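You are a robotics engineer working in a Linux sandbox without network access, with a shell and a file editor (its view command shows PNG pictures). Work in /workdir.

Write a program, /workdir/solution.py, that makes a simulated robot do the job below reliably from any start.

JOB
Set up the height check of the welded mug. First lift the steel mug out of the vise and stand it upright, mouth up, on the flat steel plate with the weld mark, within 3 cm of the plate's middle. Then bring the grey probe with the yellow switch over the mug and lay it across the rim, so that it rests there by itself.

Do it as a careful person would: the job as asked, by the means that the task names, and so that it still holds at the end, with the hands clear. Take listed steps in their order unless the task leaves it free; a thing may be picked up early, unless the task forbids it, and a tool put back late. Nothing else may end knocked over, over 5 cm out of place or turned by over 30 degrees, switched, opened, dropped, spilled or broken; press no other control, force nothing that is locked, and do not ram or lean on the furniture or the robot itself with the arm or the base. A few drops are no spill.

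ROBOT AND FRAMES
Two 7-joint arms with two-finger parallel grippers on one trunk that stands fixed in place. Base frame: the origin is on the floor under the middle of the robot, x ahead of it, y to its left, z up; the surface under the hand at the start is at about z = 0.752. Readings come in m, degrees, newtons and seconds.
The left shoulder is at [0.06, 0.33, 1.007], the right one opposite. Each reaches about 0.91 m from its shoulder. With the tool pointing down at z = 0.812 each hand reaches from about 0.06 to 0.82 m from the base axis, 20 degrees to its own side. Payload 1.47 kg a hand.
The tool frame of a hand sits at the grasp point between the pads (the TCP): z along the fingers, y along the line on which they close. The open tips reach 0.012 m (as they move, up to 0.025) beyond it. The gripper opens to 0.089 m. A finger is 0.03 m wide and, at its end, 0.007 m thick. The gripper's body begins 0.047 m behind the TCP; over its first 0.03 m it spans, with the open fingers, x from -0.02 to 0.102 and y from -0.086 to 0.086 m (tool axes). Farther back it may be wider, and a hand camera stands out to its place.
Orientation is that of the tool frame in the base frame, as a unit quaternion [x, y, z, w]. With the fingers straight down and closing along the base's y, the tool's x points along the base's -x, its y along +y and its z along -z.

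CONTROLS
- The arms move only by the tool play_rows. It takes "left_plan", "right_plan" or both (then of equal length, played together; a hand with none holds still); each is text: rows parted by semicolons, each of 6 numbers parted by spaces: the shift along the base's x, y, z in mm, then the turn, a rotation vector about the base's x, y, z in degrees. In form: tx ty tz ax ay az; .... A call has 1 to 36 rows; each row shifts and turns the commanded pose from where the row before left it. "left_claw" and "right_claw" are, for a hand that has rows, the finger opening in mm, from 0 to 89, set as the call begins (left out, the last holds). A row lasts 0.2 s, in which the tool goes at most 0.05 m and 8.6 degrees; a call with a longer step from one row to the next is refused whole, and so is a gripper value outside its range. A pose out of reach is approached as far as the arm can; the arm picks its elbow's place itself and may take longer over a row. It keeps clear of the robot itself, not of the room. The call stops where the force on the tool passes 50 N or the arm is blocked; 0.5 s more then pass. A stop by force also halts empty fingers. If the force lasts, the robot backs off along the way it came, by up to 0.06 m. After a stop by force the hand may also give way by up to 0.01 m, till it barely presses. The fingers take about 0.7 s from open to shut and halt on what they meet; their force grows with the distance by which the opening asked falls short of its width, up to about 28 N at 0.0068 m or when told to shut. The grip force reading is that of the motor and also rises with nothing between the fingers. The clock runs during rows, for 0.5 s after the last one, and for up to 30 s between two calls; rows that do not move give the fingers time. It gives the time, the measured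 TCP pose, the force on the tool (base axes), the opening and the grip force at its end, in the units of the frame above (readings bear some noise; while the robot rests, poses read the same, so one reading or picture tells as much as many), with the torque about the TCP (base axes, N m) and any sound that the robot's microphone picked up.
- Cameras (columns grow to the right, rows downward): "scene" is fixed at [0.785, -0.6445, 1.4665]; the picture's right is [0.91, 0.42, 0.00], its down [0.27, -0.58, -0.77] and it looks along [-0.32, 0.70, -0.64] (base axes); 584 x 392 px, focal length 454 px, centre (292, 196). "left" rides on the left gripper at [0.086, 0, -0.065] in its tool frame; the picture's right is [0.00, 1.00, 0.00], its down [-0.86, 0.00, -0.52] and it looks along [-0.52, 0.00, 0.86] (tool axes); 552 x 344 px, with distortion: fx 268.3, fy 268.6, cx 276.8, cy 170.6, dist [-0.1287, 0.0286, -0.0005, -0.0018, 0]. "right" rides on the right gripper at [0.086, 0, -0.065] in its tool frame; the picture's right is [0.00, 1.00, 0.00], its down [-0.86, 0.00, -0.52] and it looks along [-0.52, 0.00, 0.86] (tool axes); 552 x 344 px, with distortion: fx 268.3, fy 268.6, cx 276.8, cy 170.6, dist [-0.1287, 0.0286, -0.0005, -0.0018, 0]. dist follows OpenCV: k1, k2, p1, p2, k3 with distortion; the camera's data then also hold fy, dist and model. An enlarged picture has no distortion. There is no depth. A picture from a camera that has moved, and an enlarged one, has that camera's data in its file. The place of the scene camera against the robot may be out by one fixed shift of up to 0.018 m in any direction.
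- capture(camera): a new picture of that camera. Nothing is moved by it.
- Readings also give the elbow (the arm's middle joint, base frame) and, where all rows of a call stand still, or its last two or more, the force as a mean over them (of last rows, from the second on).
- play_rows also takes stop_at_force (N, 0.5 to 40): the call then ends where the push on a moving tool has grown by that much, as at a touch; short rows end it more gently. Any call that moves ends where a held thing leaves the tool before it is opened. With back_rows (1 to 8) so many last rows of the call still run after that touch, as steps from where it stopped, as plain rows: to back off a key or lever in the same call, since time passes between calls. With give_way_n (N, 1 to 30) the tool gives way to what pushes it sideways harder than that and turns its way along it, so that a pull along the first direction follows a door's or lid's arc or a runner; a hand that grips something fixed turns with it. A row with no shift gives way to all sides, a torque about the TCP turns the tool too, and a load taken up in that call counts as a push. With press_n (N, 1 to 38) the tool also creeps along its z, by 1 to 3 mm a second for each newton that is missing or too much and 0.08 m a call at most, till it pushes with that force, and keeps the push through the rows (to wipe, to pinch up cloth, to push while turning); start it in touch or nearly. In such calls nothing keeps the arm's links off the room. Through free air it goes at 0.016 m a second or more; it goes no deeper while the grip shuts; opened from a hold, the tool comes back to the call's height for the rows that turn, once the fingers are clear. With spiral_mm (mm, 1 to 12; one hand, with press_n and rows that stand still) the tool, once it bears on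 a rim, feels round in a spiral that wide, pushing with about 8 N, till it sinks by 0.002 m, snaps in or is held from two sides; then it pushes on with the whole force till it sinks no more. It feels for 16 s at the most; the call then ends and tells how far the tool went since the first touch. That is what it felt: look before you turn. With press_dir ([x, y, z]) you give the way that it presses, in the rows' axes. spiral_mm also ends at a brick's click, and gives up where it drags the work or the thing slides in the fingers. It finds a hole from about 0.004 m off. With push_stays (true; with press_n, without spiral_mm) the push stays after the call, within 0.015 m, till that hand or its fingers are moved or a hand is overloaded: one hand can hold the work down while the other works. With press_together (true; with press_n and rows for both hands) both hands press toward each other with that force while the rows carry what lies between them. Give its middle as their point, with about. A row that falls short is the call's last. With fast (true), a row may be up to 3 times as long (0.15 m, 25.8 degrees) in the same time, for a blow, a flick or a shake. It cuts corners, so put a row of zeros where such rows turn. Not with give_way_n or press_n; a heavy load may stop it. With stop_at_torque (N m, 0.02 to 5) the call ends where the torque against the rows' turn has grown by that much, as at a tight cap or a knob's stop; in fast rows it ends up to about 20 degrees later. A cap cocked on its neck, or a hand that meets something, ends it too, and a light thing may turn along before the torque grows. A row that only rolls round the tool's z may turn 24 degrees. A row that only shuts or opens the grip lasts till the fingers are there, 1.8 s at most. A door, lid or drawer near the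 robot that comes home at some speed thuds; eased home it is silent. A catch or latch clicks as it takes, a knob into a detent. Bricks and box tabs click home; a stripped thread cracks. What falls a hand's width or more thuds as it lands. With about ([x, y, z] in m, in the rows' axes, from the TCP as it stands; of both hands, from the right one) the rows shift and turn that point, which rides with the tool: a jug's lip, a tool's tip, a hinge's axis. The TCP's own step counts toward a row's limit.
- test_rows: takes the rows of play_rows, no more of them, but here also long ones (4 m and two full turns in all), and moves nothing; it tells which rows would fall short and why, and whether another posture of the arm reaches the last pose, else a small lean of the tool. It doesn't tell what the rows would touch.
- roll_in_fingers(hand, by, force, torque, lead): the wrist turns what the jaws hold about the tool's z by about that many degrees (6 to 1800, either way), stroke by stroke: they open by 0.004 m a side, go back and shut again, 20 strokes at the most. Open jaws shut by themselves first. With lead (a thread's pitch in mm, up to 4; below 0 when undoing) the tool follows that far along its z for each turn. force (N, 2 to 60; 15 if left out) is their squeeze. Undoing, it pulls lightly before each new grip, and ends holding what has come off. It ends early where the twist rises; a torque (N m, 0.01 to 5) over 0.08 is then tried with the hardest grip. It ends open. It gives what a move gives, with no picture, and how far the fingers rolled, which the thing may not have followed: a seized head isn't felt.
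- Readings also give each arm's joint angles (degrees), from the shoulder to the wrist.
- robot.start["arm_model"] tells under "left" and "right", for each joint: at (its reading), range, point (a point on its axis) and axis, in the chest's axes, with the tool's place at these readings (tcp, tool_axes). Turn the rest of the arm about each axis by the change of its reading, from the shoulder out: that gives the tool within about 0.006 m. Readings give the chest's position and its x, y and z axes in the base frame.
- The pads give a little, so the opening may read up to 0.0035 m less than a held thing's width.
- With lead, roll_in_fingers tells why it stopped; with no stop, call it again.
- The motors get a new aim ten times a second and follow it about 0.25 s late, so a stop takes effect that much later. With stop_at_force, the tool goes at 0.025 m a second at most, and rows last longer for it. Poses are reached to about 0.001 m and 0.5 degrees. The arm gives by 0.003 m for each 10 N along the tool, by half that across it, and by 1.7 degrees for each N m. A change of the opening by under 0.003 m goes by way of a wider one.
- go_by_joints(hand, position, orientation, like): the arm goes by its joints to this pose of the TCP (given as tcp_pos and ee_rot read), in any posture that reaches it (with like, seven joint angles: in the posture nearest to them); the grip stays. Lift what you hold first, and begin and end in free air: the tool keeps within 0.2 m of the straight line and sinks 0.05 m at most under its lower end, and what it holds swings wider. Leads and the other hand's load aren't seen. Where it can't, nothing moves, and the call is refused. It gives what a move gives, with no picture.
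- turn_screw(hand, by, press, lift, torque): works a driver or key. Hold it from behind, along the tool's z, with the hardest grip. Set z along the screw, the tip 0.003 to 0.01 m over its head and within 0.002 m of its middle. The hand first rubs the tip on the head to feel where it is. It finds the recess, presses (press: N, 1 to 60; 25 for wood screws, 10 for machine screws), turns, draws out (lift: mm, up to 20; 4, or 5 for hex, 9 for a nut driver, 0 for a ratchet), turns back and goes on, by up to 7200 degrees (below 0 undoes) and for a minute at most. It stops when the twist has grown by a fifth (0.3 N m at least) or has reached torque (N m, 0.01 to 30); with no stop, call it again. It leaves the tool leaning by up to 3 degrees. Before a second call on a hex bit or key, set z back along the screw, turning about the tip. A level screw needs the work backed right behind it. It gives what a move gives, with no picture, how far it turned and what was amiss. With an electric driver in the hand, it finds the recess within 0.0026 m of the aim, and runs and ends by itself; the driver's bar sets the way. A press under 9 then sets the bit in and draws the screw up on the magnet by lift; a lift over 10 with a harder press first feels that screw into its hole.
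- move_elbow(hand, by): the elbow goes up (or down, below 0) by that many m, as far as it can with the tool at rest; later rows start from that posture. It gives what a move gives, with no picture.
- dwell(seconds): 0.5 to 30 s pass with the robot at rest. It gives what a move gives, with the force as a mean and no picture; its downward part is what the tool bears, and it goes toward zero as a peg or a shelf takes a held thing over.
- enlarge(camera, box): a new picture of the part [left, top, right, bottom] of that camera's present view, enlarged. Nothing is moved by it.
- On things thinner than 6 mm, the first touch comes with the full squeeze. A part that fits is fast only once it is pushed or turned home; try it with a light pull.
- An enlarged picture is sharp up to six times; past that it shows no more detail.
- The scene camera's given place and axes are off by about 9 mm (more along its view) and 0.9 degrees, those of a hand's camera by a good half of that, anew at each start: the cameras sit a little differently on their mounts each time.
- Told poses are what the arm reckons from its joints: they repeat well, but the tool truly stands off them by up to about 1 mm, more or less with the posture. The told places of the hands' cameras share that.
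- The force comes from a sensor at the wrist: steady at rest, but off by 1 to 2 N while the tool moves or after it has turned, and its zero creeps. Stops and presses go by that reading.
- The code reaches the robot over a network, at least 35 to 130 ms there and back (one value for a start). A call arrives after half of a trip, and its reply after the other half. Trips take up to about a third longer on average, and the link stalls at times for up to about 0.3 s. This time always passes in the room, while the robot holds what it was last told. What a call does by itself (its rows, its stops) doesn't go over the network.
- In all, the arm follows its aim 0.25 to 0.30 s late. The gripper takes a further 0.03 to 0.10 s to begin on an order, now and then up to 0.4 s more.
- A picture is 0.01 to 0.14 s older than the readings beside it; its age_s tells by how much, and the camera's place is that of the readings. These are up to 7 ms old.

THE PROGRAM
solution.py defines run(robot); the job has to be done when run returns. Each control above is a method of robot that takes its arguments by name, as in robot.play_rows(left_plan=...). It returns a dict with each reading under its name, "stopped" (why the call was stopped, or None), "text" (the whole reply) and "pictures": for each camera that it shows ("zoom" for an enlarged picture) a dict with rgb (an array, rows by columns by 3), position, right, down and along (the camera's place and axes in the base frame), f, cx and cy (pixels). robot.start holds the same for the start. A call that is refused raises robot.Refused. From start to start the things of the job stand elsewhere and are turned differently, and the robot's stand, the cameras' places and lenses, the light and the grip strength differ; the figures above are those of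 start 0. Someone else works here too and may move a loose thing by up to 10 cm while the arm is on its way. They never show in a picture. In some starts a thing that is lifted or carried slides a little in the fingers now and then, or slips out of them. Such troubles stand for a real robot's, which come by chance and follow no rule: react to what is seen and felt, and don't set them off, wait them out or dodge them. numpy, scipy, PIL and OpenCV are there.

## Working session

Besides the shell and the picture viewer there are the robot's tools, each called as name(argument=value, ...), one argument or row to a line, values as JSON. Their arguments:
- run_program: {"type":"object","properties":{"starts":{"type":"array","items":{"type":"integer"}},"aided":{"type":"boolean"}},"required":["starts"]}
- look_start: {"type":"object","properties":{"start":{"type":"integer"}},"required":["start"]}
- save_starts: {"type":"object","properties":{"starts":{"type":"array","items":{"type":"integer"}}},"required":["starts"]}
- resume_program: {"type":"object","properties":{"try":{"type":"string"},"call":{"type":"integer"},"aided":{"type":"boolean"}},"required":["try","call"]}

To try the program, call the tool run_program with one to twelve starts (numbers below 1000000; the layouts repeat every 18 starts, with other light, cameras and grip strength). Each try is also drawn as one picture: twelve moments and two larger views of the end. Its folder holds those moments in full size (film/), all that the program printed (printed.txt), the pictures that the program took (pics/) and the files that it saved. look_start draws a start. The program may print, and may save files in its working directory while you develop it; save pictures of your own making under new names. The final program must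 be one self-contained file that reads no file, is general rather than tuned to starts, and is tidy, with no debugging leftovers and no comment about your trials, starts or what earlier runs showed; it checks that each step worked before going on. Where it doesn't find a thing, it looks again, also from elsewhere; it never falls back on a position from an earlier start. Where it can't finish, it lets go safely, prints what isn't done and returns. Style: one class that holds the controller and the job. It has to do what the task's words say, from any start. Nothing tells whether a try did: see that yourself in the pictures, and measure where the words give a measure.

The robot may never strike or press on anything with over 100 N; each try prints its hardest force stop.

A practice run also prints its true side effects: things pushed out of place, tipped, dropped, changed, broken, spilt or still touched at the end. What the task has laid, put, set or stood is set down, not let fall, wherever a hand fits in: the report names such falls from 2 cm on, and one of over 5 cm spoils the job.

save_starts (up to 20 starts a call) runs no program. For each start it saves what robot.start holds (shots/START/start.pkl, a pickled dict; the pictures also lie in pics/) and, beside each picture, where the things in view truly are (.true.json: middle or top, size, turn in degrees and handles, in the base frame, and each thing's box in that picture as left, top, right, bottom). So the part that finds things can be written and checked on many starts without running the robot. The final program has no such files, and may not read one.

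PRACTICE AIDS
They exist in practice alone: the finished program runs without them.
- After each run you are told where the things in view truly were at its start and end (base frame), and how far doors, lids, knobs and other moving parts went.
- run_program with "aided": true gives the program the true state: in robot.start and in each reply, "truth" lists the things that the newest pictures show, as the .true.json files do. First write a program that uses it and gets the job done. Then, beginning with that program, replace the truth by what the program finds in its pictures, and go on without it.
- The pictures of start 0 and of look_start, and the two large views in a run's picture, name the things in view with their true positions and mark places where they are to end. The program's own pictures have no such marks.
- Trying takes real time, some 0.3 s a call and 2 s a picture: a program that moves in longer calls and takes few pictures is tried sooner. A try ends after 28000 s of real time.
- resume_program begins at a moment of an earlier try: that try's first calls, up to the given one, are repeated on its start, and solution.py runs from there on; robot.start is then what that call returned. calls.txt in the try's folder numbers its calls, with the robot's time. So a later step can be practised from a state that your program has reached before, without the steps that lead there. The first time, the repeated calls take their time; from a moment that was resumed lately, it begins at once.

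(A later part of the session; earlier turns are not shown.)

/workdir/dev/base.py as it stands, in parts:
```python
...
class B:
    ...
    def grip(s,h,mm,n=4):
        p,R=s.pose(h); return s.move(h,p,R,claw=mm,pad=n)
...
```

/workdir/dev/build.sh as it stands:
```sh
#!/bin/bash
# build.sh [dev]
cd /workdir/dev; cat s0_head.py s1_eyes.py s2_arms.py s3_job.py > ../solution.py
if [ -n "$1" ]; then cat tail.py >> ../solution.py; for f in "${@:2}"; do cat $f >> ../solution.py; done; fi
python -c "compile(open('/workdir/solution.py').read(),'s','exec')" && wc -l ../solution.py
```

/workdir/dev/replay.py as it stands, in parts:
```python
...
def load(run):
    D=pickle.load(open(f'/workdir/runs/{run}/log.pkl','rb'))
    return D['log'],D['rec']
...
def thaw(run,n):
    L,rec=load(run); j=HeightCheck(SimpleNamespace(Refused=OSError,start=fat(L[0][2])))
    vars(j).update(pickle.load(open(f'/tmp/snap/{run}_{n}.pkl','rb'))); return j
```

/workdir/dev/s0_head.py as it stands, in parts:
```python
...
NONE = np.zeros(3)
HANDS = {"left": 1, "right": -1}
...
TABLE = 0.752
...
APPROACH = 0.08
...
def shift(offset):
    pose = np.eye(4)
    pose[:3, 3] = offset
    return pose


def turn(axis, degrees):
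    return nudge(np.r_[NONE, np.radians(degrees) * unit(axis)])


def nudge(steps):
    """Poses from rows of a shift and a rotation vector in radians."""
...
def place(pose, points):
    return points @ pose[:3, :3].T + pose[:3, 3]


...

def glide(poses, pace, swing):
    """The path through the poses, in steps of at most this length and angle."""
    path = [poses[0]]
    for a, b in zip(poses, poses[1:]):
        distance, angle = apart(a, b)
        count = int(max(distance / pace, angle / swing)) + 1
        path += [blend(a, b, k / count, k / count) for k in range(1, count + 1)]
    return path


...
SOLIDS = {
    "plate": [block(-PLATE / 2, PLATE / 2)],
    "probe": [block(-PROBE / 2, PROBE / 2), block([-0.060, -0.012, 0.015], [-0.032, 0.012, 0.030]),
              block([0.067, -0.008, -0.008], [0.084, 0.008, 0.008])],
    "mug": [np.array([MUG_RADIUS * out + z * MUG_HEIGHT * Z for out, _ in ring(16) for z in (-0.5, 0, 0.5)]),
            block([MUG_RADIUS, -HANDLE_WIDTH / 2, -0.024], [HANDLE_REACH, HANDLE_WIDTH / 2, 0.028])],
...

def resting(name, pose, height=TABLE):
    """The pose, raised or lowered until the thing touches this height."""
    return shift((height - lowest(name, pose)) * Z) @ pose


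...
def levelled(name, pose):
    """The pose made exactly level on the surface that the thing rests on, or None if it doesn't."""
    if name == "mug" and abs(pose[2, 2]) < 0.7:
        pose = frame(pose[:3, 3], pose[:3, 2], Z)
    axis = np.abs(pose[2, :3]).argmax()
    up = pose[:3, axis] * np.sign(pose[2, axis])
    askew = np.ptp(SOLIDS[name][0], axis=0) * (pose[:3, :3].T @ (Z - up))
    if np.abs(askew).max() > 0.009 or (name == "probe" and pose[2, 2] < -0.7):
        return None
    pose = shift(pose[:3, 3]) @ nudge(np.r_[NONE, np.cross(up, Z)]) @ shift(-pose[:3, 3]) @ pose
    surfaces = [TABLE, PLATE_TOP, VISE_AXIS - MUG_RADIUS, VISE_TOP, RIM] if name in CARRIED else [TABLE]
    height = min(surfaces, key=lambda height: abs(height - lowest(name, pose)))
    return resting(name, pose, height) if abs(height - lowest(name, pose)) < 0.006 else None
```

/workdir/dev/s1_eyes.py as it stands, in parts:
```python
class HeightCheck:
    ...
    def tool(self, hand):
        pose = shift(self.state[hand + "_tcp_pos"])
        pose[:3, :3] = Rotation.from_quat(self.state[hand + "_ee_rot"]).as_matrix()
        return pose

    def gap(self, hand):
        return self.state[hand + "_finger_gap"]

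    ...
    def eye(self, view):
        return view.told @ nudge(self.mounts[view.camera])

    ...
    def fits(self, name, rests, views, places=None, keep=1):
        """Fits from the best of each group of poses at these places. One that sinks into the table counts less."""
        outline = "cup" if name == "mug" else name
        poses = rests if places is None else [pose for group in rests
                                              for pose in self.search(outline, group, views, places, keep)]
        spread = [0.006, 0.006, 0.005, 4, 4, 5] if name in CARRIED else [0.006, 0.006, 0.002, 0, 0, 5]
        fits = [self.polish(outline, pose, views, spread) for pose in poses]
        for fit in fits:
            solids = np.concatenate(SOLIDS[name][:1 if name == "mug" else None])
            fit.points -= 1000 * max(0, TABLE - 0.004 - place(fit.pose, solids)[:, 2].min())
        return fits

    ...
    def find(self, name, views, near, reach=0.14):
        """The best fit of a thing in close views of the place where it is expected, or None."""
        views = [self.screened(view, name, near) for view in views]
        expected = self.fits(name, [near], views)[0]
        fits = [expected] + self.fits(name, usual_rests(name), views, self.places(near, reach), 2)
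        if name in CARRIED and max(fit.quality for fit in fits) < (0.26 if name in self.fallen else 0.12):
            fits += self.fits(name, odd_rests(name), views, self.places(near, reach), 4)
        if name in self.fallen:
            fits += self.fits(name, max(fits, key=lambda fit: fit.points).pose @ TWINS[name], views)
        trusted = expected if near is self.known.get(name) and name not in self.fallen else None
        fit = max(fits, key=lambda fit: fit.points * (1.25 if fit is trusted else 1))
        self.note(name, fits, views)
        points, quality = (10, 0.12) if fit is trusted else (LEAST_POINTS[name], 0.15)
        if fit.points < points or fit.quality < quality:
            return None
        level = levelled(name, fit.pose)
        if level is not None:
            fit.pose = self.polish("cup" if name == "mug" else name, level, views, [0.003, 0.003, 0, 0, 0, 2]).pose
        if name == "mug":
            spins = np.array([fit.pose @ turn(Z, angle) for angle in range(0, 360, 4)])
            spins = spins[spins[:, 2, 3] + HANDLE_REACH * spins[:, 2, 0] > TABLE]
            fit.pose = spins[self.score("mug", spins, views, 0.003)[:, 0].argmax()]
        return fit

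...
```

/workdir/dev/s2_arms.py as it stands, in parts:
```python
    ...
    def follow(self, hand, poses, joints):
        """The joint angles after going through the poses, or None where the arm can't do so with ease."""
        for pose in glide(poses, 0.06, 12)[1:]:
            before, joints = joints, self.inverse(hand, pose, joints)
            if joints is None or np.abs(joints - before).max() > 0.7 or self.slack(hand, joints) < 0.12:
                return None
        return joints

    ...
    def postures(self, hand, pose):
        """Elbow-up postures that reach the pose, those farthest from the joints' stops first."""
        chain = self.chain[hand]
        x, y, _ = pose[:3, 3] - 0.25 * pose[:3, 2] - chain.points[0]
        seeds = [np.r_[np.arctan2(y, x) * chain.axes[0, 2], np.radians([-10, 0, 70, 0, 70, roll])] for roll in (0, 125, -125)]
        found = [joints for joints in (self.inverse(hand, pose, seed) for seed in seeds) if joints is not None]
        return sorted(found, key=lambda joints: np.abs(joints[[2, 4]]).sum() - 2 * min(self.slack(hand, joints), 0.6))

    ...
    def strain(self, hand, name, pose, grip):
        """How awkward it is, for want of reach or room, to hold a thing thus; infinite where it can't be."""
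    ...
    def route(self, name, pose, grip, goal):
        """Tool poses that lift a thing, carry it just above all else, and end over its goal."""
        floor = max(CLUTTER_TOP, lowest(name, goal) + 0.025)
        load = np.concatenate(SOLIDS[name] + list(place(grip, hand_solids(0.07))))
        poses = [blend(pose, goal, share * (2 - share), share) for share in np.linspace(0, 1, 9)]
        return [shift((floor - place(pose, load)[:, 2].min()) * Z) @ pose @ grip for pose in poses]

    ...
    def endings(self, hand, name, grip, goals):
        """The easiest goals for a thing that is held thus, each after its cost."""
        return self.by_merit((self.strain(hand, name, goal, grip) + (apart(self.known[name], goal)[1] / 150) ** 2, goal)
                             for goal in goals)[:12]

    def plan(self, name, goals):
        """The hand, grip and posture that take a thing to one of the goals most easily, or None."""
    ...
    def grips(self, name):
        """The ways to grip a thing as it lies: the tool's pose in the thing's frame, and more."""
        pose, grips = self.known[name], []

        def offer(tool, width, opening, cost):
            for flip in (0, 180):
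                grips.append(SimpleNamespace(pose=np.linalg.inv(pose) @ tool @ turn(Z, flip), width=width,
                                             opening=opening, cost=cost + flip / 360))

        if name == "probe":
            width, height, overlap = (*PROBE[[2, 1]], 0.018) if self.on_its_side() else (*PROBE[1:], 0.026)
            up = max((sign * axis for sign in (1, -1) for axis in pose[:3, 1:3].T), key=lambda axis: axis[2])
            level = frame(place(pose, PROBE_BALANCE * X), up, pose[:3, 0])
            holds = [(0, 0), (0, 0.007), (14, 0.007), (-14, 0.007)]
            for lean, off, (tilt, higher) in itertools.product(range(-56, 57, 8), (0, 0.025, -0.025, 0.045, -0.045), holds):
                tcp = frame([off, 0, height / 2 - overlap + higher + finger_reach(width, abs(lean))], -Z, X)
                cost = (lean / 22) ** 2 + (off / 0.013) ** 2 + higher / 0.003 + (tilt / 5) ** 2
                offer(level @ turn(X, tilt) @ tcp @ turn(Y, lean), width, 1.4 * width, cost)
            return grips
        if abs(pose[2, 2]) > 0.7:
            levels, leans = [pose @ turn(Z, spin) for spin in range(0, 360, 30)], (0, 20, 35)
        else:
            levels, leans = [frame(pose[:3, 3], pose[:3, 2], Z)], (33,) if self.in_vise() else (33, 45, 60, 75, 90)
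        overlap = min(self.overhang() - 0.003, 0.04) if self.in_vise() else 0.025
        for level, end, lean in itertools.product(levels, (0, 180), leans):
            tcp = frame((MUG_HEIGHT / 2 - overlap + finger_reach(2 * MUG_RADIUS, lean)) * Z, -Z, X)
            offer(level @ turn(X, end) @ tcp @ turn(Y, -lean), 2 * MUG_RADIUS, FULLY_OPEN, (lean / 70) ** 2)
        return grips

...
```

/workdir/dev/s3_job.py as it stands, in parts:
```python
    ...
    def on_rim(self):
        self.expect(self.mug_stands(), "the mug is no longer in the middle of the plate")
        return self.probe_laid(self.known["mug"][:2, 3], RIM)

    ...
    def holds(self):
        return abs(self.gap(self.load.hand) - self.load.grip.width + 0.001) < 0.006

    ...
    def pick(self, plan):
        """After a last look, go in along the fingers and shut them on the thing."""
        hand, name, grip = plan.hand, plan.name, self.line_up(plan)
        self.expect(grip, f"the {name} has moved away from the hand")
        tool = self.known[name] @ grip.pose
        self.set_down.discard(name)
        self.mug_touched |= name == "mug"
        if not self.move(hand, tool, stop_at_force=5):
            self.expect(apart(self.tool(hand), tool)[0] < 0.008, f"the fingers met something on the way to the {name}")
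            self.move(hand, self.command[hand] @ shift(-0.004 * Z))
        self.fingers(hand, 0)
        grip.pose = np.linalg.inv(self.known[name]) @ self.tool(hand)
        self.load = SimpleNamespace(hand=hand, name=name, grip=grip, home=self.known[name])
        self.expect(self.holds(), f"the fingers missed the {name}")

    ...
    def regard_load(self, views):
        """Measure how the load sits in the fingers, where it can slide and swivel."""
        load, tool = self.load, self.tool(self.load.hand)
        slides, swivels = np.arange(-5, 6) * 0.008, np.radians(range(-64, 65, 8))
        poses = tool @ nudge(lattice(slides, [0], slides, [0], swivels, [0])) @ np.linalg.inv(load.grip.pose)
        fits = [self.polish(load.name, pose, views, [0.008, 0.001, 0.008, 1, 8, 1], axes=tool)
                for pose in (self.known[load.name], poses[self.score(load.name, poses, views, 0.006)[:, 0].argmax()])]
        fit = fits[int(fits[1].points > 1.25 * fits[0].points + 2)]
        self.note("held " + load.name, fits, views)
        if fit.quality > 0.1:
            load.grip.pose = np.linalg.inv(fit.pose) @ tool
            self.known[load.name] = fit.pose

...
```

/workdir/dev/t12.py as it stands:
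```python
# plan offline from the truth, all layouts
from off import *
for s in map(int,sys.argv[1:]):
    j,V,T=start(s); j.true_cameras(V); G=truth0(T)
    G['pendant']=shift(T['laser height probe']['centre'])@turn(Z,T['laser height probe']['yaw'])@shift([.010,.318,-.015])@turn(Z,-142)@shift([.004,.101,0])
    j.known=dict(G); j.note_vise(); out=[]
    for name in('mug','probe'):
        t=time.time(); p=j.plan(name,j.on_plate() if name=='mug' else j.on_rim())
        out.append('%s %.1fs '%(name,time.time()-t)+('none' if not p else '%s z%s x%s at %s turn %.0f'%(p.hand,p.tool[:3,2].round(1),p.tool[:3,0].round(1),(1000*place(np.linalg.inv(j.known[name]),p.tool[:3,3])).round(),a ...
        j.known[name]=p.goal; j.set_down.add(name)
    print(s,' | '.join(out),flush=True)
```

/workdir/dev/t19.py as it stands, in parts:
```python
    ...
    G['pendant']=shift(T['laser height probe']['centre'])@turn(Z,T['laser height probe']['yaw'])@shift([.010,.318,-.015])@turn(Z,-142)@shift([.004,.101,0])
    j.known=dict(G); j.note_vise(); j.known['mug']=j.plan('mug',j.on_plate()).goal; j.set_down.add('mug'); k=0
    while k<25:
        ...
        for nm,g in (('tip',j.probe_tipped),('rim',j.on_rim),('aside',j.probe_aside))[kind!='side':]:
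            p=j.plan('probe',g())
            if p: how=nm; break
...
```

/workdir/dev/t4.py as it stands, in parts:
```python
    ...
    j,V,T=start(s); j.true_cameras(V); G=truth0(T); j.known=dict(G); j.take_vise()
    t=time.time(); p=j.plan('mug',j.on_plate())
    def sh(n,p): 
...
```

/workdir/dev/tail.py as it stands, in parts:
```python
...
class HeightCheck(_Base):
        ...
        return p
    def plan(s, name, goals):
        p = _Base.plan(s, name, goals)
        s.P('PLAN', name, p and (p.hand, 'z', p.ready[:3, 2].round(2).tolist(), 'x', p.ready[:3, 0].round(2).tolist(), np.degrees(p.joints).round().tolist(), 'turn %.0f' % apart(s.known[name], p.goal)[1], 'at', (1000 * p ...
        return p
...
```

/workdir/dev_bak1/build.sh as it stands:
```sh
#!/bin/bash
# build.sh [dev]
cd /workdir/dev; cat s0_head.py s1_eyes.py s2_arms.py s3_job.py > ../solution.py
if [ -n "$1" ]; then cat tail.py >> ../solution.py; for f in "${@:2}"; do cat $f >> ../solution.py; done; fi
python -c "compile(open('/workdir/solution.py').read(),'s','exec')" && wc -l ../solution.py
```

```bash
cd /workdir/dev; python - <<'E'
p='s0_head.py'; s=open(p).read()
s=s.replace('''def glide(poses''','''def squared(pose, direction):
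    """The pose turned about its origin so that the nearest of its axes lies along the direction."""
    along = direction @ pose[:3, :3]
    axis = np.eye(3)[np.abs(along).argmax()]
    return pose @ nudge(np.r_[NONE, np.cross(axis * np.sign(along), along)])


def glide(poses''')
old=s[s.index("    axis = np.abs(pose[2, :3]).argmax()\n"):s.index("    surfaces = [TABLE")]
new='''    askew = np.ptp(SOLIDS[name][0], axis=0) * (pose - squared(pose, Z))[2, :3]
    if np.abs(askew).max() > 0.009 or (name == "probe" and pose[2, 2] < -0.7):
        return None
    pose = squared(pose, Z)
'''
s=s.replace(old,new); open(p,'w').write(s)
p='s3_job.py'; s=open(p).read()
old='''        grip.pose = np.linalg.inv(self.known[name]) @ self.tool(hand)
'''
new='''        held = squared(self.known[name], self.tool(hand)[:3, 1]) if name == "probe" else self.known[name]
        grip.pose = np.linalg.inv(held) @ self.tool(hand)
'''
assert old in s
s=s.replace(old,new); open(p,'w').write(s)
E
cat > res.py <<'E'


_B5 = HeightCheck
class HeightCheck(_B5):
    """dev only: begins from a snapshot"""
    def __init__(s, robot):
        print(sorted(robot.start), sorted(robot.start.get('pictures') or []))
        d = pickle.loads(SNAP)
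        st = dict(robot.start); st.setdefault('arm_model', d['state']['arm_model'])
        for k, v in d['state'].items(): st.setdefault(k, v)
        st['pictures'] = {c: robot.capture(camera=c)['pictures'][c] for c in ('scene', 'left', 'right')}
        class R:
            start = st; Refused = robot.Refused
            def __getattr__(r, n): return getattr(robot, n)
        _B5.__init__(s, R())
        for k in 'known vise mug_touched set_down fallen'.split(): setattr(s, k, d[k])
        s.setbacks = ['x']
E
cat > mkres.sh <<'E'
#!/bin/bash
# mkres.sh run n
cd /workdir/dev; python - <<P
import pickle
d=pickle.load(open('/tmp/snap/$1_$2.pkl','rb')); d.pop('bare'); d.pop('load')
d['state']={k:v for k,v in d['state'].items() if k not in('truth','text')}
open('/tmp/snapdata.py','w').write('\nSNAP = '+repr(pickle.dumps(d))+'\n')
P
./build.sh dev /tmp/snapdata.py res.py
E
chmod +x mkres.sh; sed -i "s/def plan(s, name, goals):/def plan(s, name, goals):/" tail.py; ./mkres.sh 019_start1 250; sed -n 246,252p ../runs/019_start1/calls.txt
sed -i "s/p=j.plan('mug',j.on_plate())/p=j.plan('mug',j.on_plate)/; s/j.plan('mug',j.on_plate())/j.plan('mug',j.on_plate)/; s/j.plan('probe',g())/j.plan('probe',g)/" t19.py; sed -i "s/j.on_plate() if name=='mug' else j.on_rim()/j.on_plate if name=='mug' else j.on_rim/" t12.py
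```

```text
1346 ../solution.py
246 277.3 s enlarge
247 277.4 s enlarge
248 278.1 s enlarge
249 278.2 s enlarge
250 278.3 s enlarge
251 279.1 s capture
252 279.6 s capture
```

resume_program(
  try="019_start1",
  call=250,
  aided=true,
)

```text
start 1: the program ran to its end; ended at 317 s after 80 calls; force stops 0; side effects: none; picture: runs/020_start1/film.png
truly, at the start (base frame, m): steel mug middle [0.786, -0.089, 0.856], turned 90.0 degrees; weld test plate middle [0.514, -0.061, 0.758], turned -65.0 degrees; laser height probe middle [0.746, 0.07, 0.767], turned 0.0 degrees
truly, at the end (base frame, m): steel mug middle [0.525, -0.078, 0.819], turned -59.0 degrees; weld test plate middle [0.514, -0.061, 0.758], turned -65.0 degrees; laser height probe middle [0.785, 0.035, 0.776], turned 42.0 degrees; probe switch middle [0.741, -0.004, 0.763], turned to 0.0 degrees (shut 0.0, open 60.0); vise jaw middle [0.795, -0.155, 0.822], slid to 0.0 (shut -0.07, open 0.036); pendant stop button middle [0.81, 0.221, 0.836], slid to 0.0 (shut 0.0, open 0.006); machine vise middle [0.795, -0.149, 0.798], turned -90.0 degrees; pendant enabling button middle [0.755, 0.245, 0.796], slid to -0.0 (shut 0.0, open 0.003); pendant mode switch middle [0.901, 0.288, 0.826], turned to 0.0 degrees (shut 0.0, open 60.0); RUN key middle [0.738, 0.334, 0.812], slid to -0.0 (shut 0.0, open 0.002); SPEED key middle [0.761, 0.352, 0.812], slid to -0.0 (shut 0.0, open 0.002); HOLD key middle [0.721, 0.356, 0.812], slid to -0.0 (shut 0.0, open 0.002); teach pendant middle [0.756, 0.388, 0.785], turned -142.0 degrees; REC key middle [0.744, 0.374, 0.812], slid to -0.0 (shut 0.0, open 0.002); RESET key middle [0.784, 0.37, 0.812], slid to -0.0 (shut 0.0, open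 0.002); GAS key middle [0.703, 0.379, 0.812], slid to -0.0 (shut 0.0, open 0.002)
truly, parts that move: vise jaw slides from -70 (shut) to 36 (open) mm: 0 at the start, 0 to 0 on the way, 0 at the end; probe switch turns from 0 (shut) to 60 (open) degrees: 0 at the start, 0 to 0 on the way, 0 at the end; vise screw turns from 0 (shut) to 360 (open) degrees: 0 at the start, 0 to 0 on the way, 0 at the end; pendant stop button slides from 0 (shut) to 6 (open) mm: 0 at the start, 0 to 0 on the way, 0 at the end; pendant enabling button slides from 0 (shut) to 3 (open) mm: -0 at the start, -0 to -0 on the way, -0 at the end; RUN key slides from 0 (shut) to 2 (open) mm: -0 at the start, -0 to -0 on the way, -0 at the end; pendant mode switch turns from 0 (shut) to 60 (open) degrees: 0 at the start, 0 to 0 on the way, 0 at the end; SPEED key slides from 0 (shut) to 2 (open) mm: -0 at the start, -0 to -0 on the way, -0 at the end
['3.70 times; it has an f, cx and cy of its own', 'arm_model', 'chest axes', 'chest position', 'clock', 'left_ee_rot', 'left_elbow', 'left_finger_gap', 'left_force', 'left_ft_torque', 'left_grasp_force', 'left_joint angles', 'left_tcp_pos', 'pictures', 'right_ee_rot', 'right_elbow', 'right_finger_gap', 'right_force', 'right_ft_torque', 'right_grasp_force', 'right_joint angles', 'right_tcp_pos', 'stopped', 'text', 'truth'] ['zoom']
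Setback: no way was found to take the next step.
Setback: no way was found to take the next step.
Setback: no way was found to take the next step.
Setback: no way was found to take the next step.
Setback: no way was found to take the next step.
Not done: lay the probe across its rim.
```

```bash
cd /workdir; head -40 runs/020_start1/long.txt | cut -c1-220
```

```text
[0 278s/0] LETGO
[4 278s/4] FIT plate 2 19/0.30@0 19/0.30@0 10/0.18@28 err [-1, 1, -1] tilt 0 0
[4 278s/4]    -> plate [-1, 1, 0]
[8 278s/11] FIT probe 3 65/0.31@0 65/0.30@0 64/0.29@0 45/0.18@4 43/0.17@3 err [-1, 2, -6] tilt 174 171
[8 278s/11]    -> probe [-1, 2, -6]
[11 278s/16] FIT mug 3 38/0.32@0 38/0.32@0 15/0.16@28 10/0.10@32 7/0.05@93 err [7, 18, -1] tilt 1 0
[11 278s/16]    -> mug [-1, 1, 0]
[14 278s/20] FIT pendant 3 73/0.20@0 73/0.20@0 35/0.10@100 err [813.0, 309.0, 751.0] tilt 0 0
[14 278s/20]    -> pendant [813.0, 308.0, 752.0]
[14 278s/20] PLAN probe ('left', 'z', [0.46, 0.15, -0.87], 'x', [0.58, 0.69, 0.43], [33.0, 49.0, -7.0, 71.0, -23.0, 43.0, 90.0], 'turn 13', 'at', [8.0, -6.0, -23.0])
[15 286s/23] go_b left {} [0.7448, 0.0309, 1.032] F [0.1, -0.6, -0.5] gap 0.0561 q [32, 45, -6, 50, -18, 66, 80] 
[16 288s/26] play left {} [0.7441, 0.0309, 0.8642] F [0.3, -1.1, -0.5] gap 0.0561 q [34, 49, -9, 71, -22, 42, 90] 
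[19 288s/31] FIT probe 3 65/0.29@0 64/0.29@0 64/0.29@0 51/0.22@3 46/0.20@2 err [0, 0, -4] tilt 173 171
[19 288s/31]    -> probe [0, 0, -4]
[19 288s/31] PLAN probe None
[19 288s/31] PLAN probe None
[19 288s/31] LETGO
[20 293s/35] play left {} [0.7209, 0.0232, 0.9069] F [0.1, -0.7, -0.7] gap 0.0561 q [36, 42, -9, 75, -22, 45, 90] 
[21 294s/37] play left {} [0.7198, 0.0234, 1.0304] F [0.0, -0.7, -0.7] gap 0.0561 q [36, 38, -8, 61, -19, 62, 83] 
[27 294s/44] FIT plate 3 32/0.35@0 32/0.34@0 14/0.15@28 err [0, 1, -1] tilt 0 0
[27 294s/44]    -> plate [1, 0, 0]
[30 294s/49] FIT probe 3 64/0.29@0 64/0.29@0 64/0.29@0 47/0.20@2 46/0.21@2 err [0, 0, -5] tilt 171 171
[30 294s/49]    -> probe [0, 0, -5]
[33 294s/54] FIT mug 3 38/0.33@0 38/0.32@0 15/0.15@29 8/0.06@92 7/0.06@34 err [0, 0, 0] tilt 1 0
[33 294s/54]    -> mug [-1, 0, 0]
[35 294s/57] FIT pendant 2 57/0.24@0 55/0.23@1 27/0.11@98 err [814.0, 310.0, 751.0] tilt 0 0
[35 294s/57]    -> pendant [815.0, 307.0, 752.0]
[35 294s/57] PLAN probe None
[35 294s/57] PLAN probe None
[35 294s/57] LETGO
[41 294s/64] FIT plate 3 32/0.34@0 32/0.34@0 14/0.15@28 err [1, 1, -1] tilt 0 0
[41 294s/64]    -> plate [1, 0, 0]
[44 294s/69] FIT probe 3 65/0.29@0 64/0.29@0 62/0.29@0 47/0.21@2 47/0.21@2 err [0, 0, -5] tilt 171 171
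[44 294s/69]    -> probe [0, 0, -5]
[47 294s/74] FIT mug 3 39/0.34@0 39/0.33@0 15/0.15@28 8/0.07@33 8/0.08@37 err [0, 1, 0] tilt 1 0
[47 294s/74]    -> mug [-1, -1, 0]
[49 294s/77] FIT pendant 2 57/0.24@0 57/0.24@0 34/0.14@131 err [815.0, 309.0, 751.0] tilt 0 0
[49 294s/77]    -> pendant [815.0, 308.0, 752.0]
[49 294s/78] PLAN probe None
[49 294s/78] PLAN probe None
```

```bash
cd /workdir/dev; python - <<'E'
p='s0_head.py'; s=open(p).read()
s=s.replace('''def resting(name''','''def sunk(name, pose):
    """How deep a thing would be in the table at this pose; the mug's handle doesn't count."""
    solids = SOLIDS[name][:1 if name == "mug" else None]
    return max(0, TABLE - place(pose, np.concatenate(solids))[:, 2].min())


def resting(name''')
open(p,'w').write(s)
p='s1_eyes.py'; s=open(p).read()
old='''            solids = np.concatenate(SOLIDS[name][:1 if name == "mug" else None])
            fit.points -= 1000 * max(0, TABLE - 0.004 - place(fit.pose, solids)[:, 2].min())
'''
new='''            fit.points -= 1000 * max(0, sunk(name, fit.pose) - 0.004)
'''
assert old in s; s=s.replace(old,new)
old='''        if name == "mug":
            spins ='''
new='''        fit.pose = shift(sunk(name, fit.pose) * Z) @ fit.pose
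        if name == "mug":
            spins ='''
assert old in s; s=s.replace(old,new)
open(p,'w').write(s)
E
cat > t24.py <<'E'
from replay import *
L,rec=load('020_start1')
for n,name,F,m,T in rec:
    if name=='probe': print(n,'sunk %.1f'%(1000*sunk(name,F[0][0])),'zerr %.1f'%(1000*(place(F[0][0],0.008*X)[2]-T['probe']['centre'][2])))
E
python t24.py; ./mkres.sh 019_start1 250
```

```text
8 sunk 7.6 zerr -5.6
19 sunk 6.9 zerr -4.3
30 sunk 7.6 zerr -4.6
44 sunk 7.8 zerr -4.7
58 sunk 7.9 zerr -4.8
72 sunk 7.5 zerr -4.4
1352 ../solution.py
```

resume_program(
  try="019_start1",
  call=250,
  aided=true,
)

```text
start 1: the program ran to its end; ended at 320 s after 84 calls; force stops 0; side effects: none; picture: runs/021_start1/film.png
truly, at the start (base frame, m): steel mug middle [0.786, -0.089, 0.856], turned 90.0 degrees; weld test plate middle [0.514, -0.061, 0.758], turned -65.0 degrees; laser height probe middle [0.746, 0.07, 0.767], turned 0.0 degrees
truly, at the end (base frame, m): steel mug middle [0.525, -0.078, 0.819], turned -59.0 degrees; weld test plate middle [0.514, -0.061, 0.758], turned -65.0 degrees; laser height probe middle [0.785, 0.035, 0.776], turned 42.0 degrees; probe switch middle [0.741, -0.004, 0.763], turned to 0.0 degrees (shut 0.0, open 60.0); vise jaw middle [0.795, -0.155, 0.822], slid to 0.0 (shut -0.07, open 0.036); machine vise middle [0.795, -0.149, 0.798], turned -90.0 degrees; pendant stop button middle [0.81, 0.221, 0.836], slid to 0.0 (shut 0.0, open 0.006); pendant enabling button middle [0.755, 0.245, 0.796], slid to -0.0 (shut 0.0, open 0.003); RUN key middle [0.738, 0.334, 0.812], slid to -0.0 (shut 0.0, open 0.002); pendant mode switch middle [0.901, 0.288, 0.826], turned to 0.0 degrees (shut 0.0,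 open 60.0); vise screw middle [0.795, -0.333, 0.821], turned to 0.0 degrees (shut 0.0, open 360.0); clear spatter guard middle [0.722, -0.319, 0.787], turned -96.0 degrees; SPEED key middle [0.761, 0.352, 0.812], slid to -0.0 (shut 0.0, open 0.002); HOLD key middle [0.721, 0.356, 0.812], slid to -0.0 (shut 0.0, open 0.002); teach pendant middle [0.756, 0.388, 0.785], turned -142.0 degrees; REC key middle [0.744, 0.374, 0.812], slid to -0.0 (shut 0.0, open 0.002)
truly, parts that move: pendant stop button slides from 0 (shut) to 6 (open) mm: 0 at the start, 0 to 0 on the way, 0 at the end; probe switch turns from 0 (shut) to 60 (open) degrees: 0 at the start, 0 to 0 on the way, 0 at the end; pendant enabling button slides from 0 (shut) to 3 (open) mm: -0 at the start, -0 to -0 on the way, -0 at the end; vise jaw slides from -70 (shut) to 36 (open) mm: 0 at the start, 0 to 0 on the way, 0 at the end; RUN key slides from 0 (shut) to 2 (open) mm: -0 at the start, -0 to -0 on the way, -0 at the end; pendant mode switch turns from 0 (shut) to 60 (open) degrees: 0 at the start, 0 to 0 on the way, 0 at the end; SPEED key slides from 0 (shut) to 2 (open) mm: -0 at the start, -0 to -0 on the way, -0 at the end; HOLD key slides from 0 (shut) to 2 (open) mm: -0 at the start, -0 to -0 on the way, -0 at the end
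['3.70 times; it has an f, cx and cy of its own', 'arm_model', 'chest axes', 'chest position', 'clock', 'left_ee_rot', 'left_elbow', 'left_finger_gap', 'left_force', 'left_ft_torque', 'left_grasp_force', 'left_joint angles', 'left_tcp_pos', 'pictures', 'right_ee_rot', 'right_elbow', 'right_finger_gap', 'right_force', 'right_ft_torque', 'right_grasp_force', 'right_joint angles', 'right_tcp_pos', 'stopped', 'text', 'truth'] ['zoom']
Setback: no way was found to take the next step.
Setback: no way was found to take the next step.
Setback: no way was found to take the next step.
Setback: no way was found to take the next step.
Setback: no way was found to take the next step.
Not done: lay the probe across its rim.
```

```bash
cd /workdir; grep -v 'pendant\|plate\|mug' runs/021_start1/long.txt | head -24 | cut -c1-220; cd dev; cat > t25.py <<'E'
from replay import *
j=thaw('019_start1',250); name='probe'
L,rec=load('021_start1')
for n,nm,F,m,T in rec:
  if nm=='probe' and n<35:
    pose=F[0][0]; pose=shift(sunk(name,pose)*Z)@pose; j.known[name]=pose; print(n,pose[:3,3],pose[2,:3])
    for h in HANDS:
      for g in j.grips(name):
        c=j.strain(h,name,pose,g)
        if np.isfinite(c):
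            tool=pose@g.pose; ready=tool@shift(-APPROACH*Z)
            P=j.postures(h,ready); P2=[q for q in P if j.follow(h,[ready,tool],q) is not None]
            why=''
            if P2:
                r=j.route(name,pose,g.pose,j.on_rim()[0]); why='lift '+str(j.follow(h,[ready,tool,r[0]],P2[0]) is not None)
            print('  ',h,'%.1f %.1f'%(g.cost,c),tool[:3,3],tool[:3,2],len(P),len(P2),why,len(j.endings(h,name,g,j.on_rim())))
E
python t25.py
```

```text
[0 278s/0] LETGO
[8 278s/11] FIT probe 3 66/0.30@0 66/0.30@0 66/0.30@0 45/0.18@3 44/0.17@3 err [-1, 2, -5] tilt 169 171
[8 278s/11]    -> probe [-1, 2, 3]
[14 278s/20] PLAN probe None
[14 278s/21] PLAN probe None
[14 278s/21] LETGO
[23 278s/32] FIT probe 3 64/0.29@0 63/0.29@0 62/0.28@0 45/0.18@3 45/0.17@2 err [-1, 2, -5] tilt 169 171
[23 278s/32]    -> probe [-1, 2, 3]
[29 278s/41] PLAN probe None
[29 278s/41] PLAN probe None
[29 278s/41] LETGO
[38 278s/53] FIT probe 3 64/0.29@0 62/0.29@0 62/0.29@0 45/0.18@3 44/0.17@2 err [-1, 2, -5] tilt 169 171
[38 278s/53]    -> probe [-1, 2, 3]
[44 278s/61] PLAN probe None
[44 278s/61] PLAN probe None
[44 278s/61] LETGO
[53 278s/72] FIT probe 3 64/0.29@0 64/0.29@0 64/0.29@0 44/0.17@3 44/0.17@3 err [-1, 2, -5] tilt 170 171
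[53 278s/72]    -> probe [-1, 2, 3]
[59 278s/80] PLAN probe None
[59 278s/80] PLAN probe None
[59 278s/80] LETGO
[68 278s/93] FIT probe 3 65/0.30@0 64/0.29@0 64/0.29@0 45/0.18@2 43/0.17@2 err [-1, 3, -4] tilt 174 171
[68 278s/93]    -> probe [-1, 3, 2]
[74 278s/102] PLAN probe ('left', 'z', [0.46, 0.16, -0.88], 'x', [0.59, 0.68, 0.43], [35.0, 47.0, -7.0, 72.0, -24.0, 44.0, 91.0], 'turn 7', 'at', [-17.0, -6.0, -23.0])
8 [0.778 0.032 0.78 ] [-0.098 -0.155 -0.983]
23 [0.778 0.031 0.78 ] [-0.098 -0.159 -0.982]
```

```bash
cd /workdir/dev; cat > tilt.py <<'E'


_B6 = HeightCheck
class HeightCheck(_B6):
    """dev only: tilted probe grips alone"""
    def grips(s, name):
        G = _B6.grips(s, name)
        if name == 'probe' and not s.setbacks:
            G = [g for g in G if np.abs(g.pose[:3, 1]).max() < 0.99]
        return G
E
./build.sh dev tilt.py
```

```text
1343 ../solution.py
```

run_program(
  starts=[14,5,9],
  aided=true,
)

```text
start 14: the program ran to its end; ended at 125 s after 95 calls; force stops 0; side effects: none; picture: runs/022_start14/film.png
truly, at the start (base frame, m): steel mug middle [0.736, 0.061, 0.856], turned 90.0 degrees; weld test plate middle [0.526, -0.176, 0.758], turned 111.0 degrees; laser height probe middle [0.695, 0.22, 0.767], turned 0.0 degrees; probe switch middle [0.64, 0.22, 0.789], turned to 0.0 degrees (shut 0.0, open 60.0); clear spatter guard middle [0.672, -0.169, 0.787], turned -96.0 degrees
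truly, at the end (base frame, m): steel mug middle [0.54, -0.19, 0.819], turned -46.0 degrees; weld test plate middle [0.526, -0.176, 0.758], turned 111.0 degrees; laser height probe middle [0.528, -0.177, 0.889], turned -29.0 degrees; probe switch middle [0.48, -0.15, 0.911], turned to 0.0 degrees (shut 0.0, open 60.0); clear spatter guard middle [0.672, -0.169, 0.787], turned -96.0 degrees; vise screw middle [0.745, -0.183, 0.821], turned to 0.0 degrees (shut 0.0, open 360.0); vise jaw middle [0.745, -0.005, 0.822], slid to 0.0 (shut -0.07, open 0.036); machine vise middle [0.745, 0.001, 0.798], turned -90.0 degrees
truly, parts that move: probe switch turns from 0 (shut) to 60 (open) degrees: 0 at the start, 0 to 0 on the way, 0 at the end; vise jaw slides from -70 (shut) to 36 (open) mm: 0 at the start, 0 to 0 on the way, 0 at the end; vise screw turns from 0 (shut) to 360 (open) degrees: 0 at the start, 0 to 0 on the way, 0 at the end; pendant stop button slides from 0 (shut) to 6 (open) mm: 0 at the start, 0 to 0 on the way, 0 at the end; pendant enabling button slides from 0 (shut) to 3 (open) mm: -0 at the start, -0 to -0 on the way, -0 at the end; RUN key slides from 0 (shut) to 2 (open) mm: -0 at the start, -0 to -0 on the way, -0 at the end; pendant mode switch turns from 0 (shut) to 60 (open) degrees: 0 at the start, 0 to 0 on the way, 0 at the end; SPEED key slides from 0 (shut) to 2 (open) mm: -0 at the start, -0 to -0 on the way, -0 at the end
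The mug stands on the plate and the probe lies across its rim.

start 5: the program ran to its end; ended at 111 s after 91 calls; force stops 0; side effects: none; picture: runs/022_start5/film.png
truly, at the start (base frame, m): steel mug middle [0.654, 0.528, 0.856], turned 135.0 degrees; weld test plate middle [0.479, 0.247, 0.758], turned -45.0 degrees; laser height probe middle [0.513, 0.612, 0.767], turned 45.0 degrees; probe switch middle [0.474, 0.573, 0.789], turned to 0.0 degrees (shut 0.0, open 60.0); pendant stop button middle [0.452, 0.765, 0.836], slid to 0.0 (shut 0.0, open 0.006); pendant enabling button middle [0.396, 0.742, 0.796], slid to -0.0 (shut 0.0, open 0.003); vise jaw middle [0.707, 0.488, 0.822], slid to 0.0 (shut -0.07, open 0.036); RUN key middle [0.321, 0.794, 0.812], slid to -0.0 (shut 0.0, open 0.002); HOLD key middle [0.293, 0.797, 0.812], slid to -0.0 (shut 0.0, open 0.002); machine vise middle [0.703, 0.492, 0.798], turned -45.0 degrees; GAS key middle [0.265, 0.801, 0.812], slid to -0.0 (shut 0.0, open 0.002); SPEED key middle [0.325, 0.822, 0.812], slid to -0.0 (shut 0.0, open 0.002); REC key middle [0.297, 0.826, 0.812], slid to -0.0 (shut 0.0, open 0.002); CLEAR key middle [0.236, 0.804, 0.812], slid to -0.0 (shut 0.0, open 0.002); DEL key middle [0.268, 0.829, 0.812], slid to -0.0 (shut 0.0, open 0.002)
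truly, at the end (base frame, m): steel mug middle [0.48, 0.266, 0.819], turned 89.0 degrees; weld test plate middle [0.479, 0.247, 0.758], turned -45.0 degrees; laser height probe middle [0.481, 0.248, 0.889], turned 46.0 degrees; probe switch middle [0.442, 0.208, 0.911], turned to 0.0 degrees (shut 0.0, open 60.0); clear spatter guard middle [0.771, 0.32, 0.787], turned -51.0 degrees; vise jaw middle [0.707, 0.488, 0.822], slid to 0.0 (shut -0.07, open 0.036); machine vise middle [0.703, 0.492, 0.798], turned -45.0 degrees; vise screw middle [0.833, 0.362, 0.821], turned to 0.0 degrees (shut 0.0, open 360.0)
truly, parts that move: probe switch turns from 0 (shut) to 60 (open) degrees: 0 at the start, 0 to 0 on the way, 0 at the end; pendant stop button slides from 0 (shut) to 6 (open) mm: 0 at the start, 0 to 0 on the way, 0 at the end; pendant enabling button slides from 0 (shut) to 3 (open) mm: -0 at the start, -0 to -0 on the way, -0 at the end; vise jaw slides from -70 (shut) to 36 (open) mm: 0 at the start, 0 to 0 on the way, 0 at the end; RUN key slides from 0 (shut) to 2 (open) mm: -0 at the start, -0 to -0 on the way, -0 at the end; HOLD key slides from 0 (shut) to 2 (open) mm: -0 at the start, -0 to -0 on the way, -0 at the end; GAS key slides from 0 (shut) to 2 (open) mm: -0 at the start, -0 to -0 on the way, -0 at the end; SPEED key slides from 0 (shut) to 2 (open) mm: -0 at the start, -0 to -0 on the way, -0 at the end
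The mug stands on the plate and the probe lies across its rim.

start 9: the program ran to its end; ended at 117 s after 94 calls; force stops 0; side effects: none; picture: runs/022_start9/film.png
truly, at the start (base frame, m): steel mug middle [0.686, -0.089, 0.856], turned 90.0 degrees; weld test plate middle [0.412, 0.035, 0.758], turned 41.0 degrees; laser height probe middle [0.646, 0.07, 0.767], turned 0.0 degrees; probe switch middle [0.59, 0.07, 0.789], turned to 0.0 degrees (shut 0.0, open 60.0); GAS key middle [0.603, 0.379, 0.812], slid to -0.0 (shut 0.0, open 0.002); HOLD key middle [0.621, 0.356, 0.812], slid to -0.0 (shut 0.0, open 0.002); clear spatter guard middle [0.622, -0.319, 0.787], turned -96.0 degrees; pendant enabling button middle [0.655, 0.245, 0.796], slid to -0.0 (shut 0.0, open 0.003); CLEAR key middle [0.586, 0.401, 0.812], slid to -0.0 (shut 0.0, open 0.002)
truly, at the end (base frame, m): steel mug middle [0.428, 0.05, 0.819], turned 45.0 degrees; weld test plate middle [0.412, 0.035, 0.758], turned 41.0 degrees; laser height probe middle [0.414, 0.036, 0.889], turned 2.0 degrees; probe switch middle [0.358, 0.034, 0.911], turned to 0.0 degrees (shut 0.0, open 60.0); pendant enabling button middle [0.655, 0.245, 0.796], slid to -0.0 (shut 0.0, open 0.003); pendant stop button middle [0.71, 0.221, 0.836], slid to 0.0 (shut 0.0, open 0.006); vise jaw middle [0.695, -0.155, 0.822], slid to 0.0 (shut -0.07, open 0.036); machine vise middle [0.695, -0.149, 0.798], turned -90.0 degrees; RUN key middle [0.638, 0.334, 0.812], slid to -0.0 (shut 0.0, open 0.002); HOLD key middle [0.621, 0.356, 0.812], slid to -0.0 (shut 0.0, open 0.002)
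truly, parts that move: probe switch turns from 0 (shut) to 60 (open) degrees: 0 at the start, 0 to 0 on the way, 0 at the end; GAS key slides from 0 (shut) to 2 (open) mm: -0 at the start, -0 to -0 on the way, -0 at the end; HOLD key slides from 0 (shut) to 2 (open) mm: -0 at the start, -0 to -0 on the way, -0 at the end; pendant enabling button slides from 0 (shut) to 3 (open) mm: -0 at the start, -0 to -0 on the way, -0 at the end; CLEAR key slides from 0 (shut) to 2 (open) mm: -0 at the start, -0 to -0 on the way, -0 at the end; vise jaw slides from -70 (shut) to 36 (open) mm: 0 at the start, 0 to 0 on the way, 0 at the end; vise screw turns from 0 (shut) to 360 (open) degrees: 0 at the start, 0 to 0 on the way, 0 at the end; pendant stop button slides from 0 (shut) to 6 (open) mm: 0 at the start, 0 to 0 on the way, 0 at the end
The mug stands on the plate and the probe lies across its rim.
```

```bash
cd /workdir; for s in 14 5 9; do sed -n '/PLAN probe/,$p' runs/022_start$s/long.txt | grep 'PLAN\|held\|claw.: 0\|stop_at' | cut -c1-200; done
```

```text
[60 81s/132] PLAN probe ('left', 'z', [0.28, -0.23, -0.93], 'x', [0.96, 0.07, 0.27], [6.0, 24.0, -0.0, 108.0, 23.0, 32.0, -10.0], 'turn 0', 'at', [8.0, 6.0, 22.0])
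[75 102s/156] play left {'stop_at_force': 5} [0.694, 0.2268, 0.7897] F [0.0, 0.1, 0.2] gap 0.0562 q [6, 36, 2, 102, 25, 25, -12] 
[76 104s/159] play left {'left_claw': 0} [0.6934, 0.2275, 0.7902] F [0.8, 0.7, 2.0] gap 0.0441 q [6, 36, 2, 103, 25, 25, -12] 
[80 107s/166] FIT held probe 3 38/0.18@0 37/0.18@0 err [-1, -1, 1] tilt 2 14
[84 113s/175] FIT held probe 3 53/0.23@0 52/0.22@0 err [-2, 0, -2] tilt 2 13
[86 117s/181] play left {'stop_at_force': 3} [0.5276, -0.176, 0.9158] F [0.0, 0.1, -1.6] gap 0.0437 q [44, 36, 4, 79, -4, 51, 19] stopped in row 2 (left hand): the force on the tool changed by as much
[89 117s/185] FIT held probe 3 53/0.24@0 52/0.24@0 err [-2, 1, 0] tilt 3 11
[57 72s/120] PLAN probe ('left', 'z', [0.18, -0.17, -0.97], 'x', [0.69, 0.72, -0.0], [-37.0, 17.0, -2.0, 115.0, 19.0, 49.0, -5.0], 'turn 16', 'at', [8.0, 5.0, 19.0])
[71 90s/141] play left {'stop_at_force': 5} [0.5103, 0.6131, 0.7864] F [0.1, 0.1, 0.0] gap 0.0561 q [-37, 26, 1, 116, 22, 38, -8] 
[72 91s/143] play left {'left_claw': 0} [0.5105, 0.6132, 0.7868] F [0.2, -0.1, 0.1] gap 0.0441 q [-37, 26, 1, 116, 22, 38, -8] 
[76 94s/150] FIT held probe 3 70/0.30@0 70/0.30@0 err [2, 0, 0] tilt 1 10
[80 100s/157] FIT held probe 3 70/0.30@0 69/0.29@0 err [1, -2, -1] tilt 2 10
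[82 104s/162] play left {'stop_at_force': 3} [0.4799, 0.2479, 0.9142] F [-0.1, -0.2, -1.5] gap 0.0423 q [-4, -5, 14, 132, 4, 52, 52] stopped in row 2 (left hand): the force on the tool changed by as m
[85 104s/165] FIT held probe 3 71/0.30@0 71/0.30@0 err [1, -1, 0] tilt 2 9
[59 78s/130] PLAN probe ('left', 'z', [0.14, -0.24, -0.96], 'x', [0.99, 0.02, 0.14], [18.0, 27.0, 2.0, 102.0, 15.0, 40.0, 9.0], 'turn 14', 'at', [8.0, 5.0, 21.0])
[74 97s/151] play left {'stop_at_force': 5} [0.6453, 0.0751, 0.7888] F [-0.2, 0.0, 0.3] gap 0.0561 q [18, 37, 4, 99, 16, 31, 9] 
[75 98s/153] play left {'left_claw': 0} [0.646, 0.0757, 0.7889] F [0.7, 0.4, 2.4] gap 0.0439 q [18, 37, 4, 99, 16, 31, 10] 
[79 102s/160] FIT held probe 3 54/0.24@0 53/0.23@0 err [1, 1, 0] tilt 3 14
[83 106s/168] FIT held probe 3 61/0.24@0 61/0.24@0 err [0, -1, 0] tilt 2 14
[85 110s/173] play left {'stop_at_force': 3} [0.4147, 0.0365, 0.915] F [0.2, 0.2, 0.3] gap 0.0439 q [39, -3, 2, 131, -5, 45, 44] stopped in row 2 (left hand): the force on the tool changed by as much
[88 110s/176] FIT held probe 3 62/0.25@0 61/0.24@0 err [0, -1, 0] tilt 1 12
```

```bash
cd /workdir/dev; python - <<'E'
p='s3_job.py'; s=open(p).read()
s=s.replace('''        held = squared(self.known[name], self.tool(hand)[:3, 1]) if name == "probe" else self.known[name]
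        grip.pose = np.linalg.inv(held) @ self.tool(hand)
''','''        grip.pose = np.linalg.inv(self.known[name]) @ self.tool(hand)
''')
s=s.replace("abs(self.gap(self.load.hand) - self.load.grip.width + 0.001) < 0.006","-0.007 < self.gap(self.load.hand) - self.load.grip.width < 0.008")
s=s.replace("[0.008, 0.001, 0.008, 1, 8, 1], axes=tool","[0.008, 0.001, 0.008, 2, 8, 1], axes=tool")
open(p,'w').write(s)
p='s2_arms.py'; s=open(p).read()
s=s.replace("holds = [(0, 0), (0, 0.007), (14, 0.007), (-14, 0.007)]","holds = [(0, 0), (0, 0.007), (12, 0.007), (-12, 0.007), (20, 0.010), (-20, 0.010)]")
open(p,'w').write(s)
E
cat > t26.py <<'E'
from replay import *
j=thaw('019_start1',250); j.setbacks=['a']; rng=np.random.default_rng(0)
P=resting('probe',shift([.779,.030,0])@turn(Z,42)@turn(Y,9)@turn(X,180))
for k in range(14):
    p=P@nudge(np.r_[rng.normal(0,.002,3),np.radians(rng.normal(0,[6,1,1]))]); p=shift(sunk('probe',p)*Z)@p; j.known['probe']=p
    t=time.time(); q=j.plan('probe',j.on_rim); print(p[2,1:4],q and (q.hand,q.tool[:3,2]),'%.1fs'%(time.time()-t))
E
python t26.py
```

```text
[-0.01  -0.986  0.778] ('right', array([ 0.555,  0.316, -0.77 ])) 1.0s
[ 0.131 -0.977  0.781] ('left', array([ 0.396, -0.056, -0.916])) 0.5s
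[ 0.075 -0.983  0.781] ('left', array([ 0.447,  0.084, -0.89 ])) 0.6s
[-0.14  -0.976  0.781] ('right', array([ 0.484,  0.22 , -0.847])) 0.2s
[ 0.096 -0.982  0.78 ] ('left', array([ 0.461,  0.069, -0.884])) 0.7s
[-0.055 -0.987  0.778] ('right', array([ 0.382,  0.166, -0.909])) 0.3s
[-0.149 -0.972  0.782] ('right', array([ 0.475,  0.209, -0.855])) 0.2s
[ 0.037 -0.991  0.778] ('left', array([ 0.453,  0.11 , -0.884])) 1.3s
[ 0.126 -0.98   0.78 ] ('left', array([ 0.401, -0.051, -0.915])) 0.5s
[-0.074 -0.982  0.78 ] ('left', array([ 0.433,  0.088, -0.897])) 0.7s
[ 0.051 -0.987  0.778] ('left', array([ 0.443,  0.107, -0.89 ])) 0.6s
[ 0.228 -0.961  0.781] ('left', array([ 0.464, -0.112, -0.879])) 1.2s
[ 0.139 -0.976  0.781] ('left', array([ 0.401, -0.067, -0.914])) 0.4s
[ 0.062 -0.985  0.779] ('right', array([ 0.516,  0.2  , -0.833])) 0.8s
```

```bash
cd /workdir/dev; ./mkres.sh 019_start1 250
```

```text
1351 ../solution.py
```

resume_program(
  try="019_start1",
  call=250,
  aided=true,
)

```text
start 1: the program ran to its end; ended at 342 s after 60 calls; force stops 0; side effects: none; picture: runs/023_start1/film.png
truly, at the start (base frame, m): steel mug middle [0.786, -0.089, 0.856], turned 90.0 degrees; weld test plate middle [0.514, -0.061, 0.758], turned -65.0 degrees; laser height probe middle [0.746, 0.07, 0.767], turned 0.0 degrees
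truly, at the end (base frame, m): steel mug middle [0.524, -0.078, 0.819], turned -60.0 degrees; weld test plate middle [0.514, -0.061, 0.758], turned -65.0 degrees; laser height probe middle [0.513, -0.058, 0.889], turned 16.0 degrees; probe switch middle [0.46, -0.074, 0.867], turned to 0.0 degrees (shut 0.0, open 60.0); vise jaw middle [0.795, -0.155, 0.822], slid to 0.0 (shut -0.07, open 0.036); machine vise middle [0.795, -0.149, 0.798], turned -90.0 degrees
truly, parts that move: pendant stop button slides from 0 (shut) to 6 (open) mm: 0 at the start, 0 to 0 on the way, 0 at the end; probe switch turns from 0 (shut) to 60 (open) degrees: 0 at the start, 0 to 0 on the way, 0 at the end; pendant enabling button slides from 0 (shut) to 3 (open) mm: -0 at the start, -0 to -0 on the way, -0 at the end; vise jaw slides from -70 (shut) to 36 (open) mm: 0 at the start, 0 to 0 on the way, 0 at the end; RUN key slides from 0 (shut) to 2 (open) mm: -0 at the start, -0 to -0 on the way, -0 at the end; pendant mode switch turns from 0 (shut) to 60 (open) degrees: 0 at the start, 0 to 0 on the way, 0 at the end; SPEED key slides from 0 (shut) to 2 (open) mm: -0 at the start, -0 to -0 on the way, -0 at the end; HOLD key slides from 0 (shut) to 2 (open) mm: -0 at the start, -0 to -0 on the way, -0 at the end
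['3.70 times; it has an f, cx and cy of its own', 'arm_model', 'chest axes', 'chest position', 'clock', 'left_ee_rot', 'left_elbow', 'left_finger_gap', 'left_force', 'left_ft_torque', 'left_grasp_force', 'left_joint angles', 'left_tcp_pos', 'pictures', 'right_ee_rot', 'right_elbow', 'right_finger_gap', 'right_force', 'right_ft_torque', 'right_grasp_force', 'right_joint angles', 'right_tcp_pos', 'stopped', 'text', 'truth'] ['zoom']
The mug stands on the plate and the probe lies across its rim.
```

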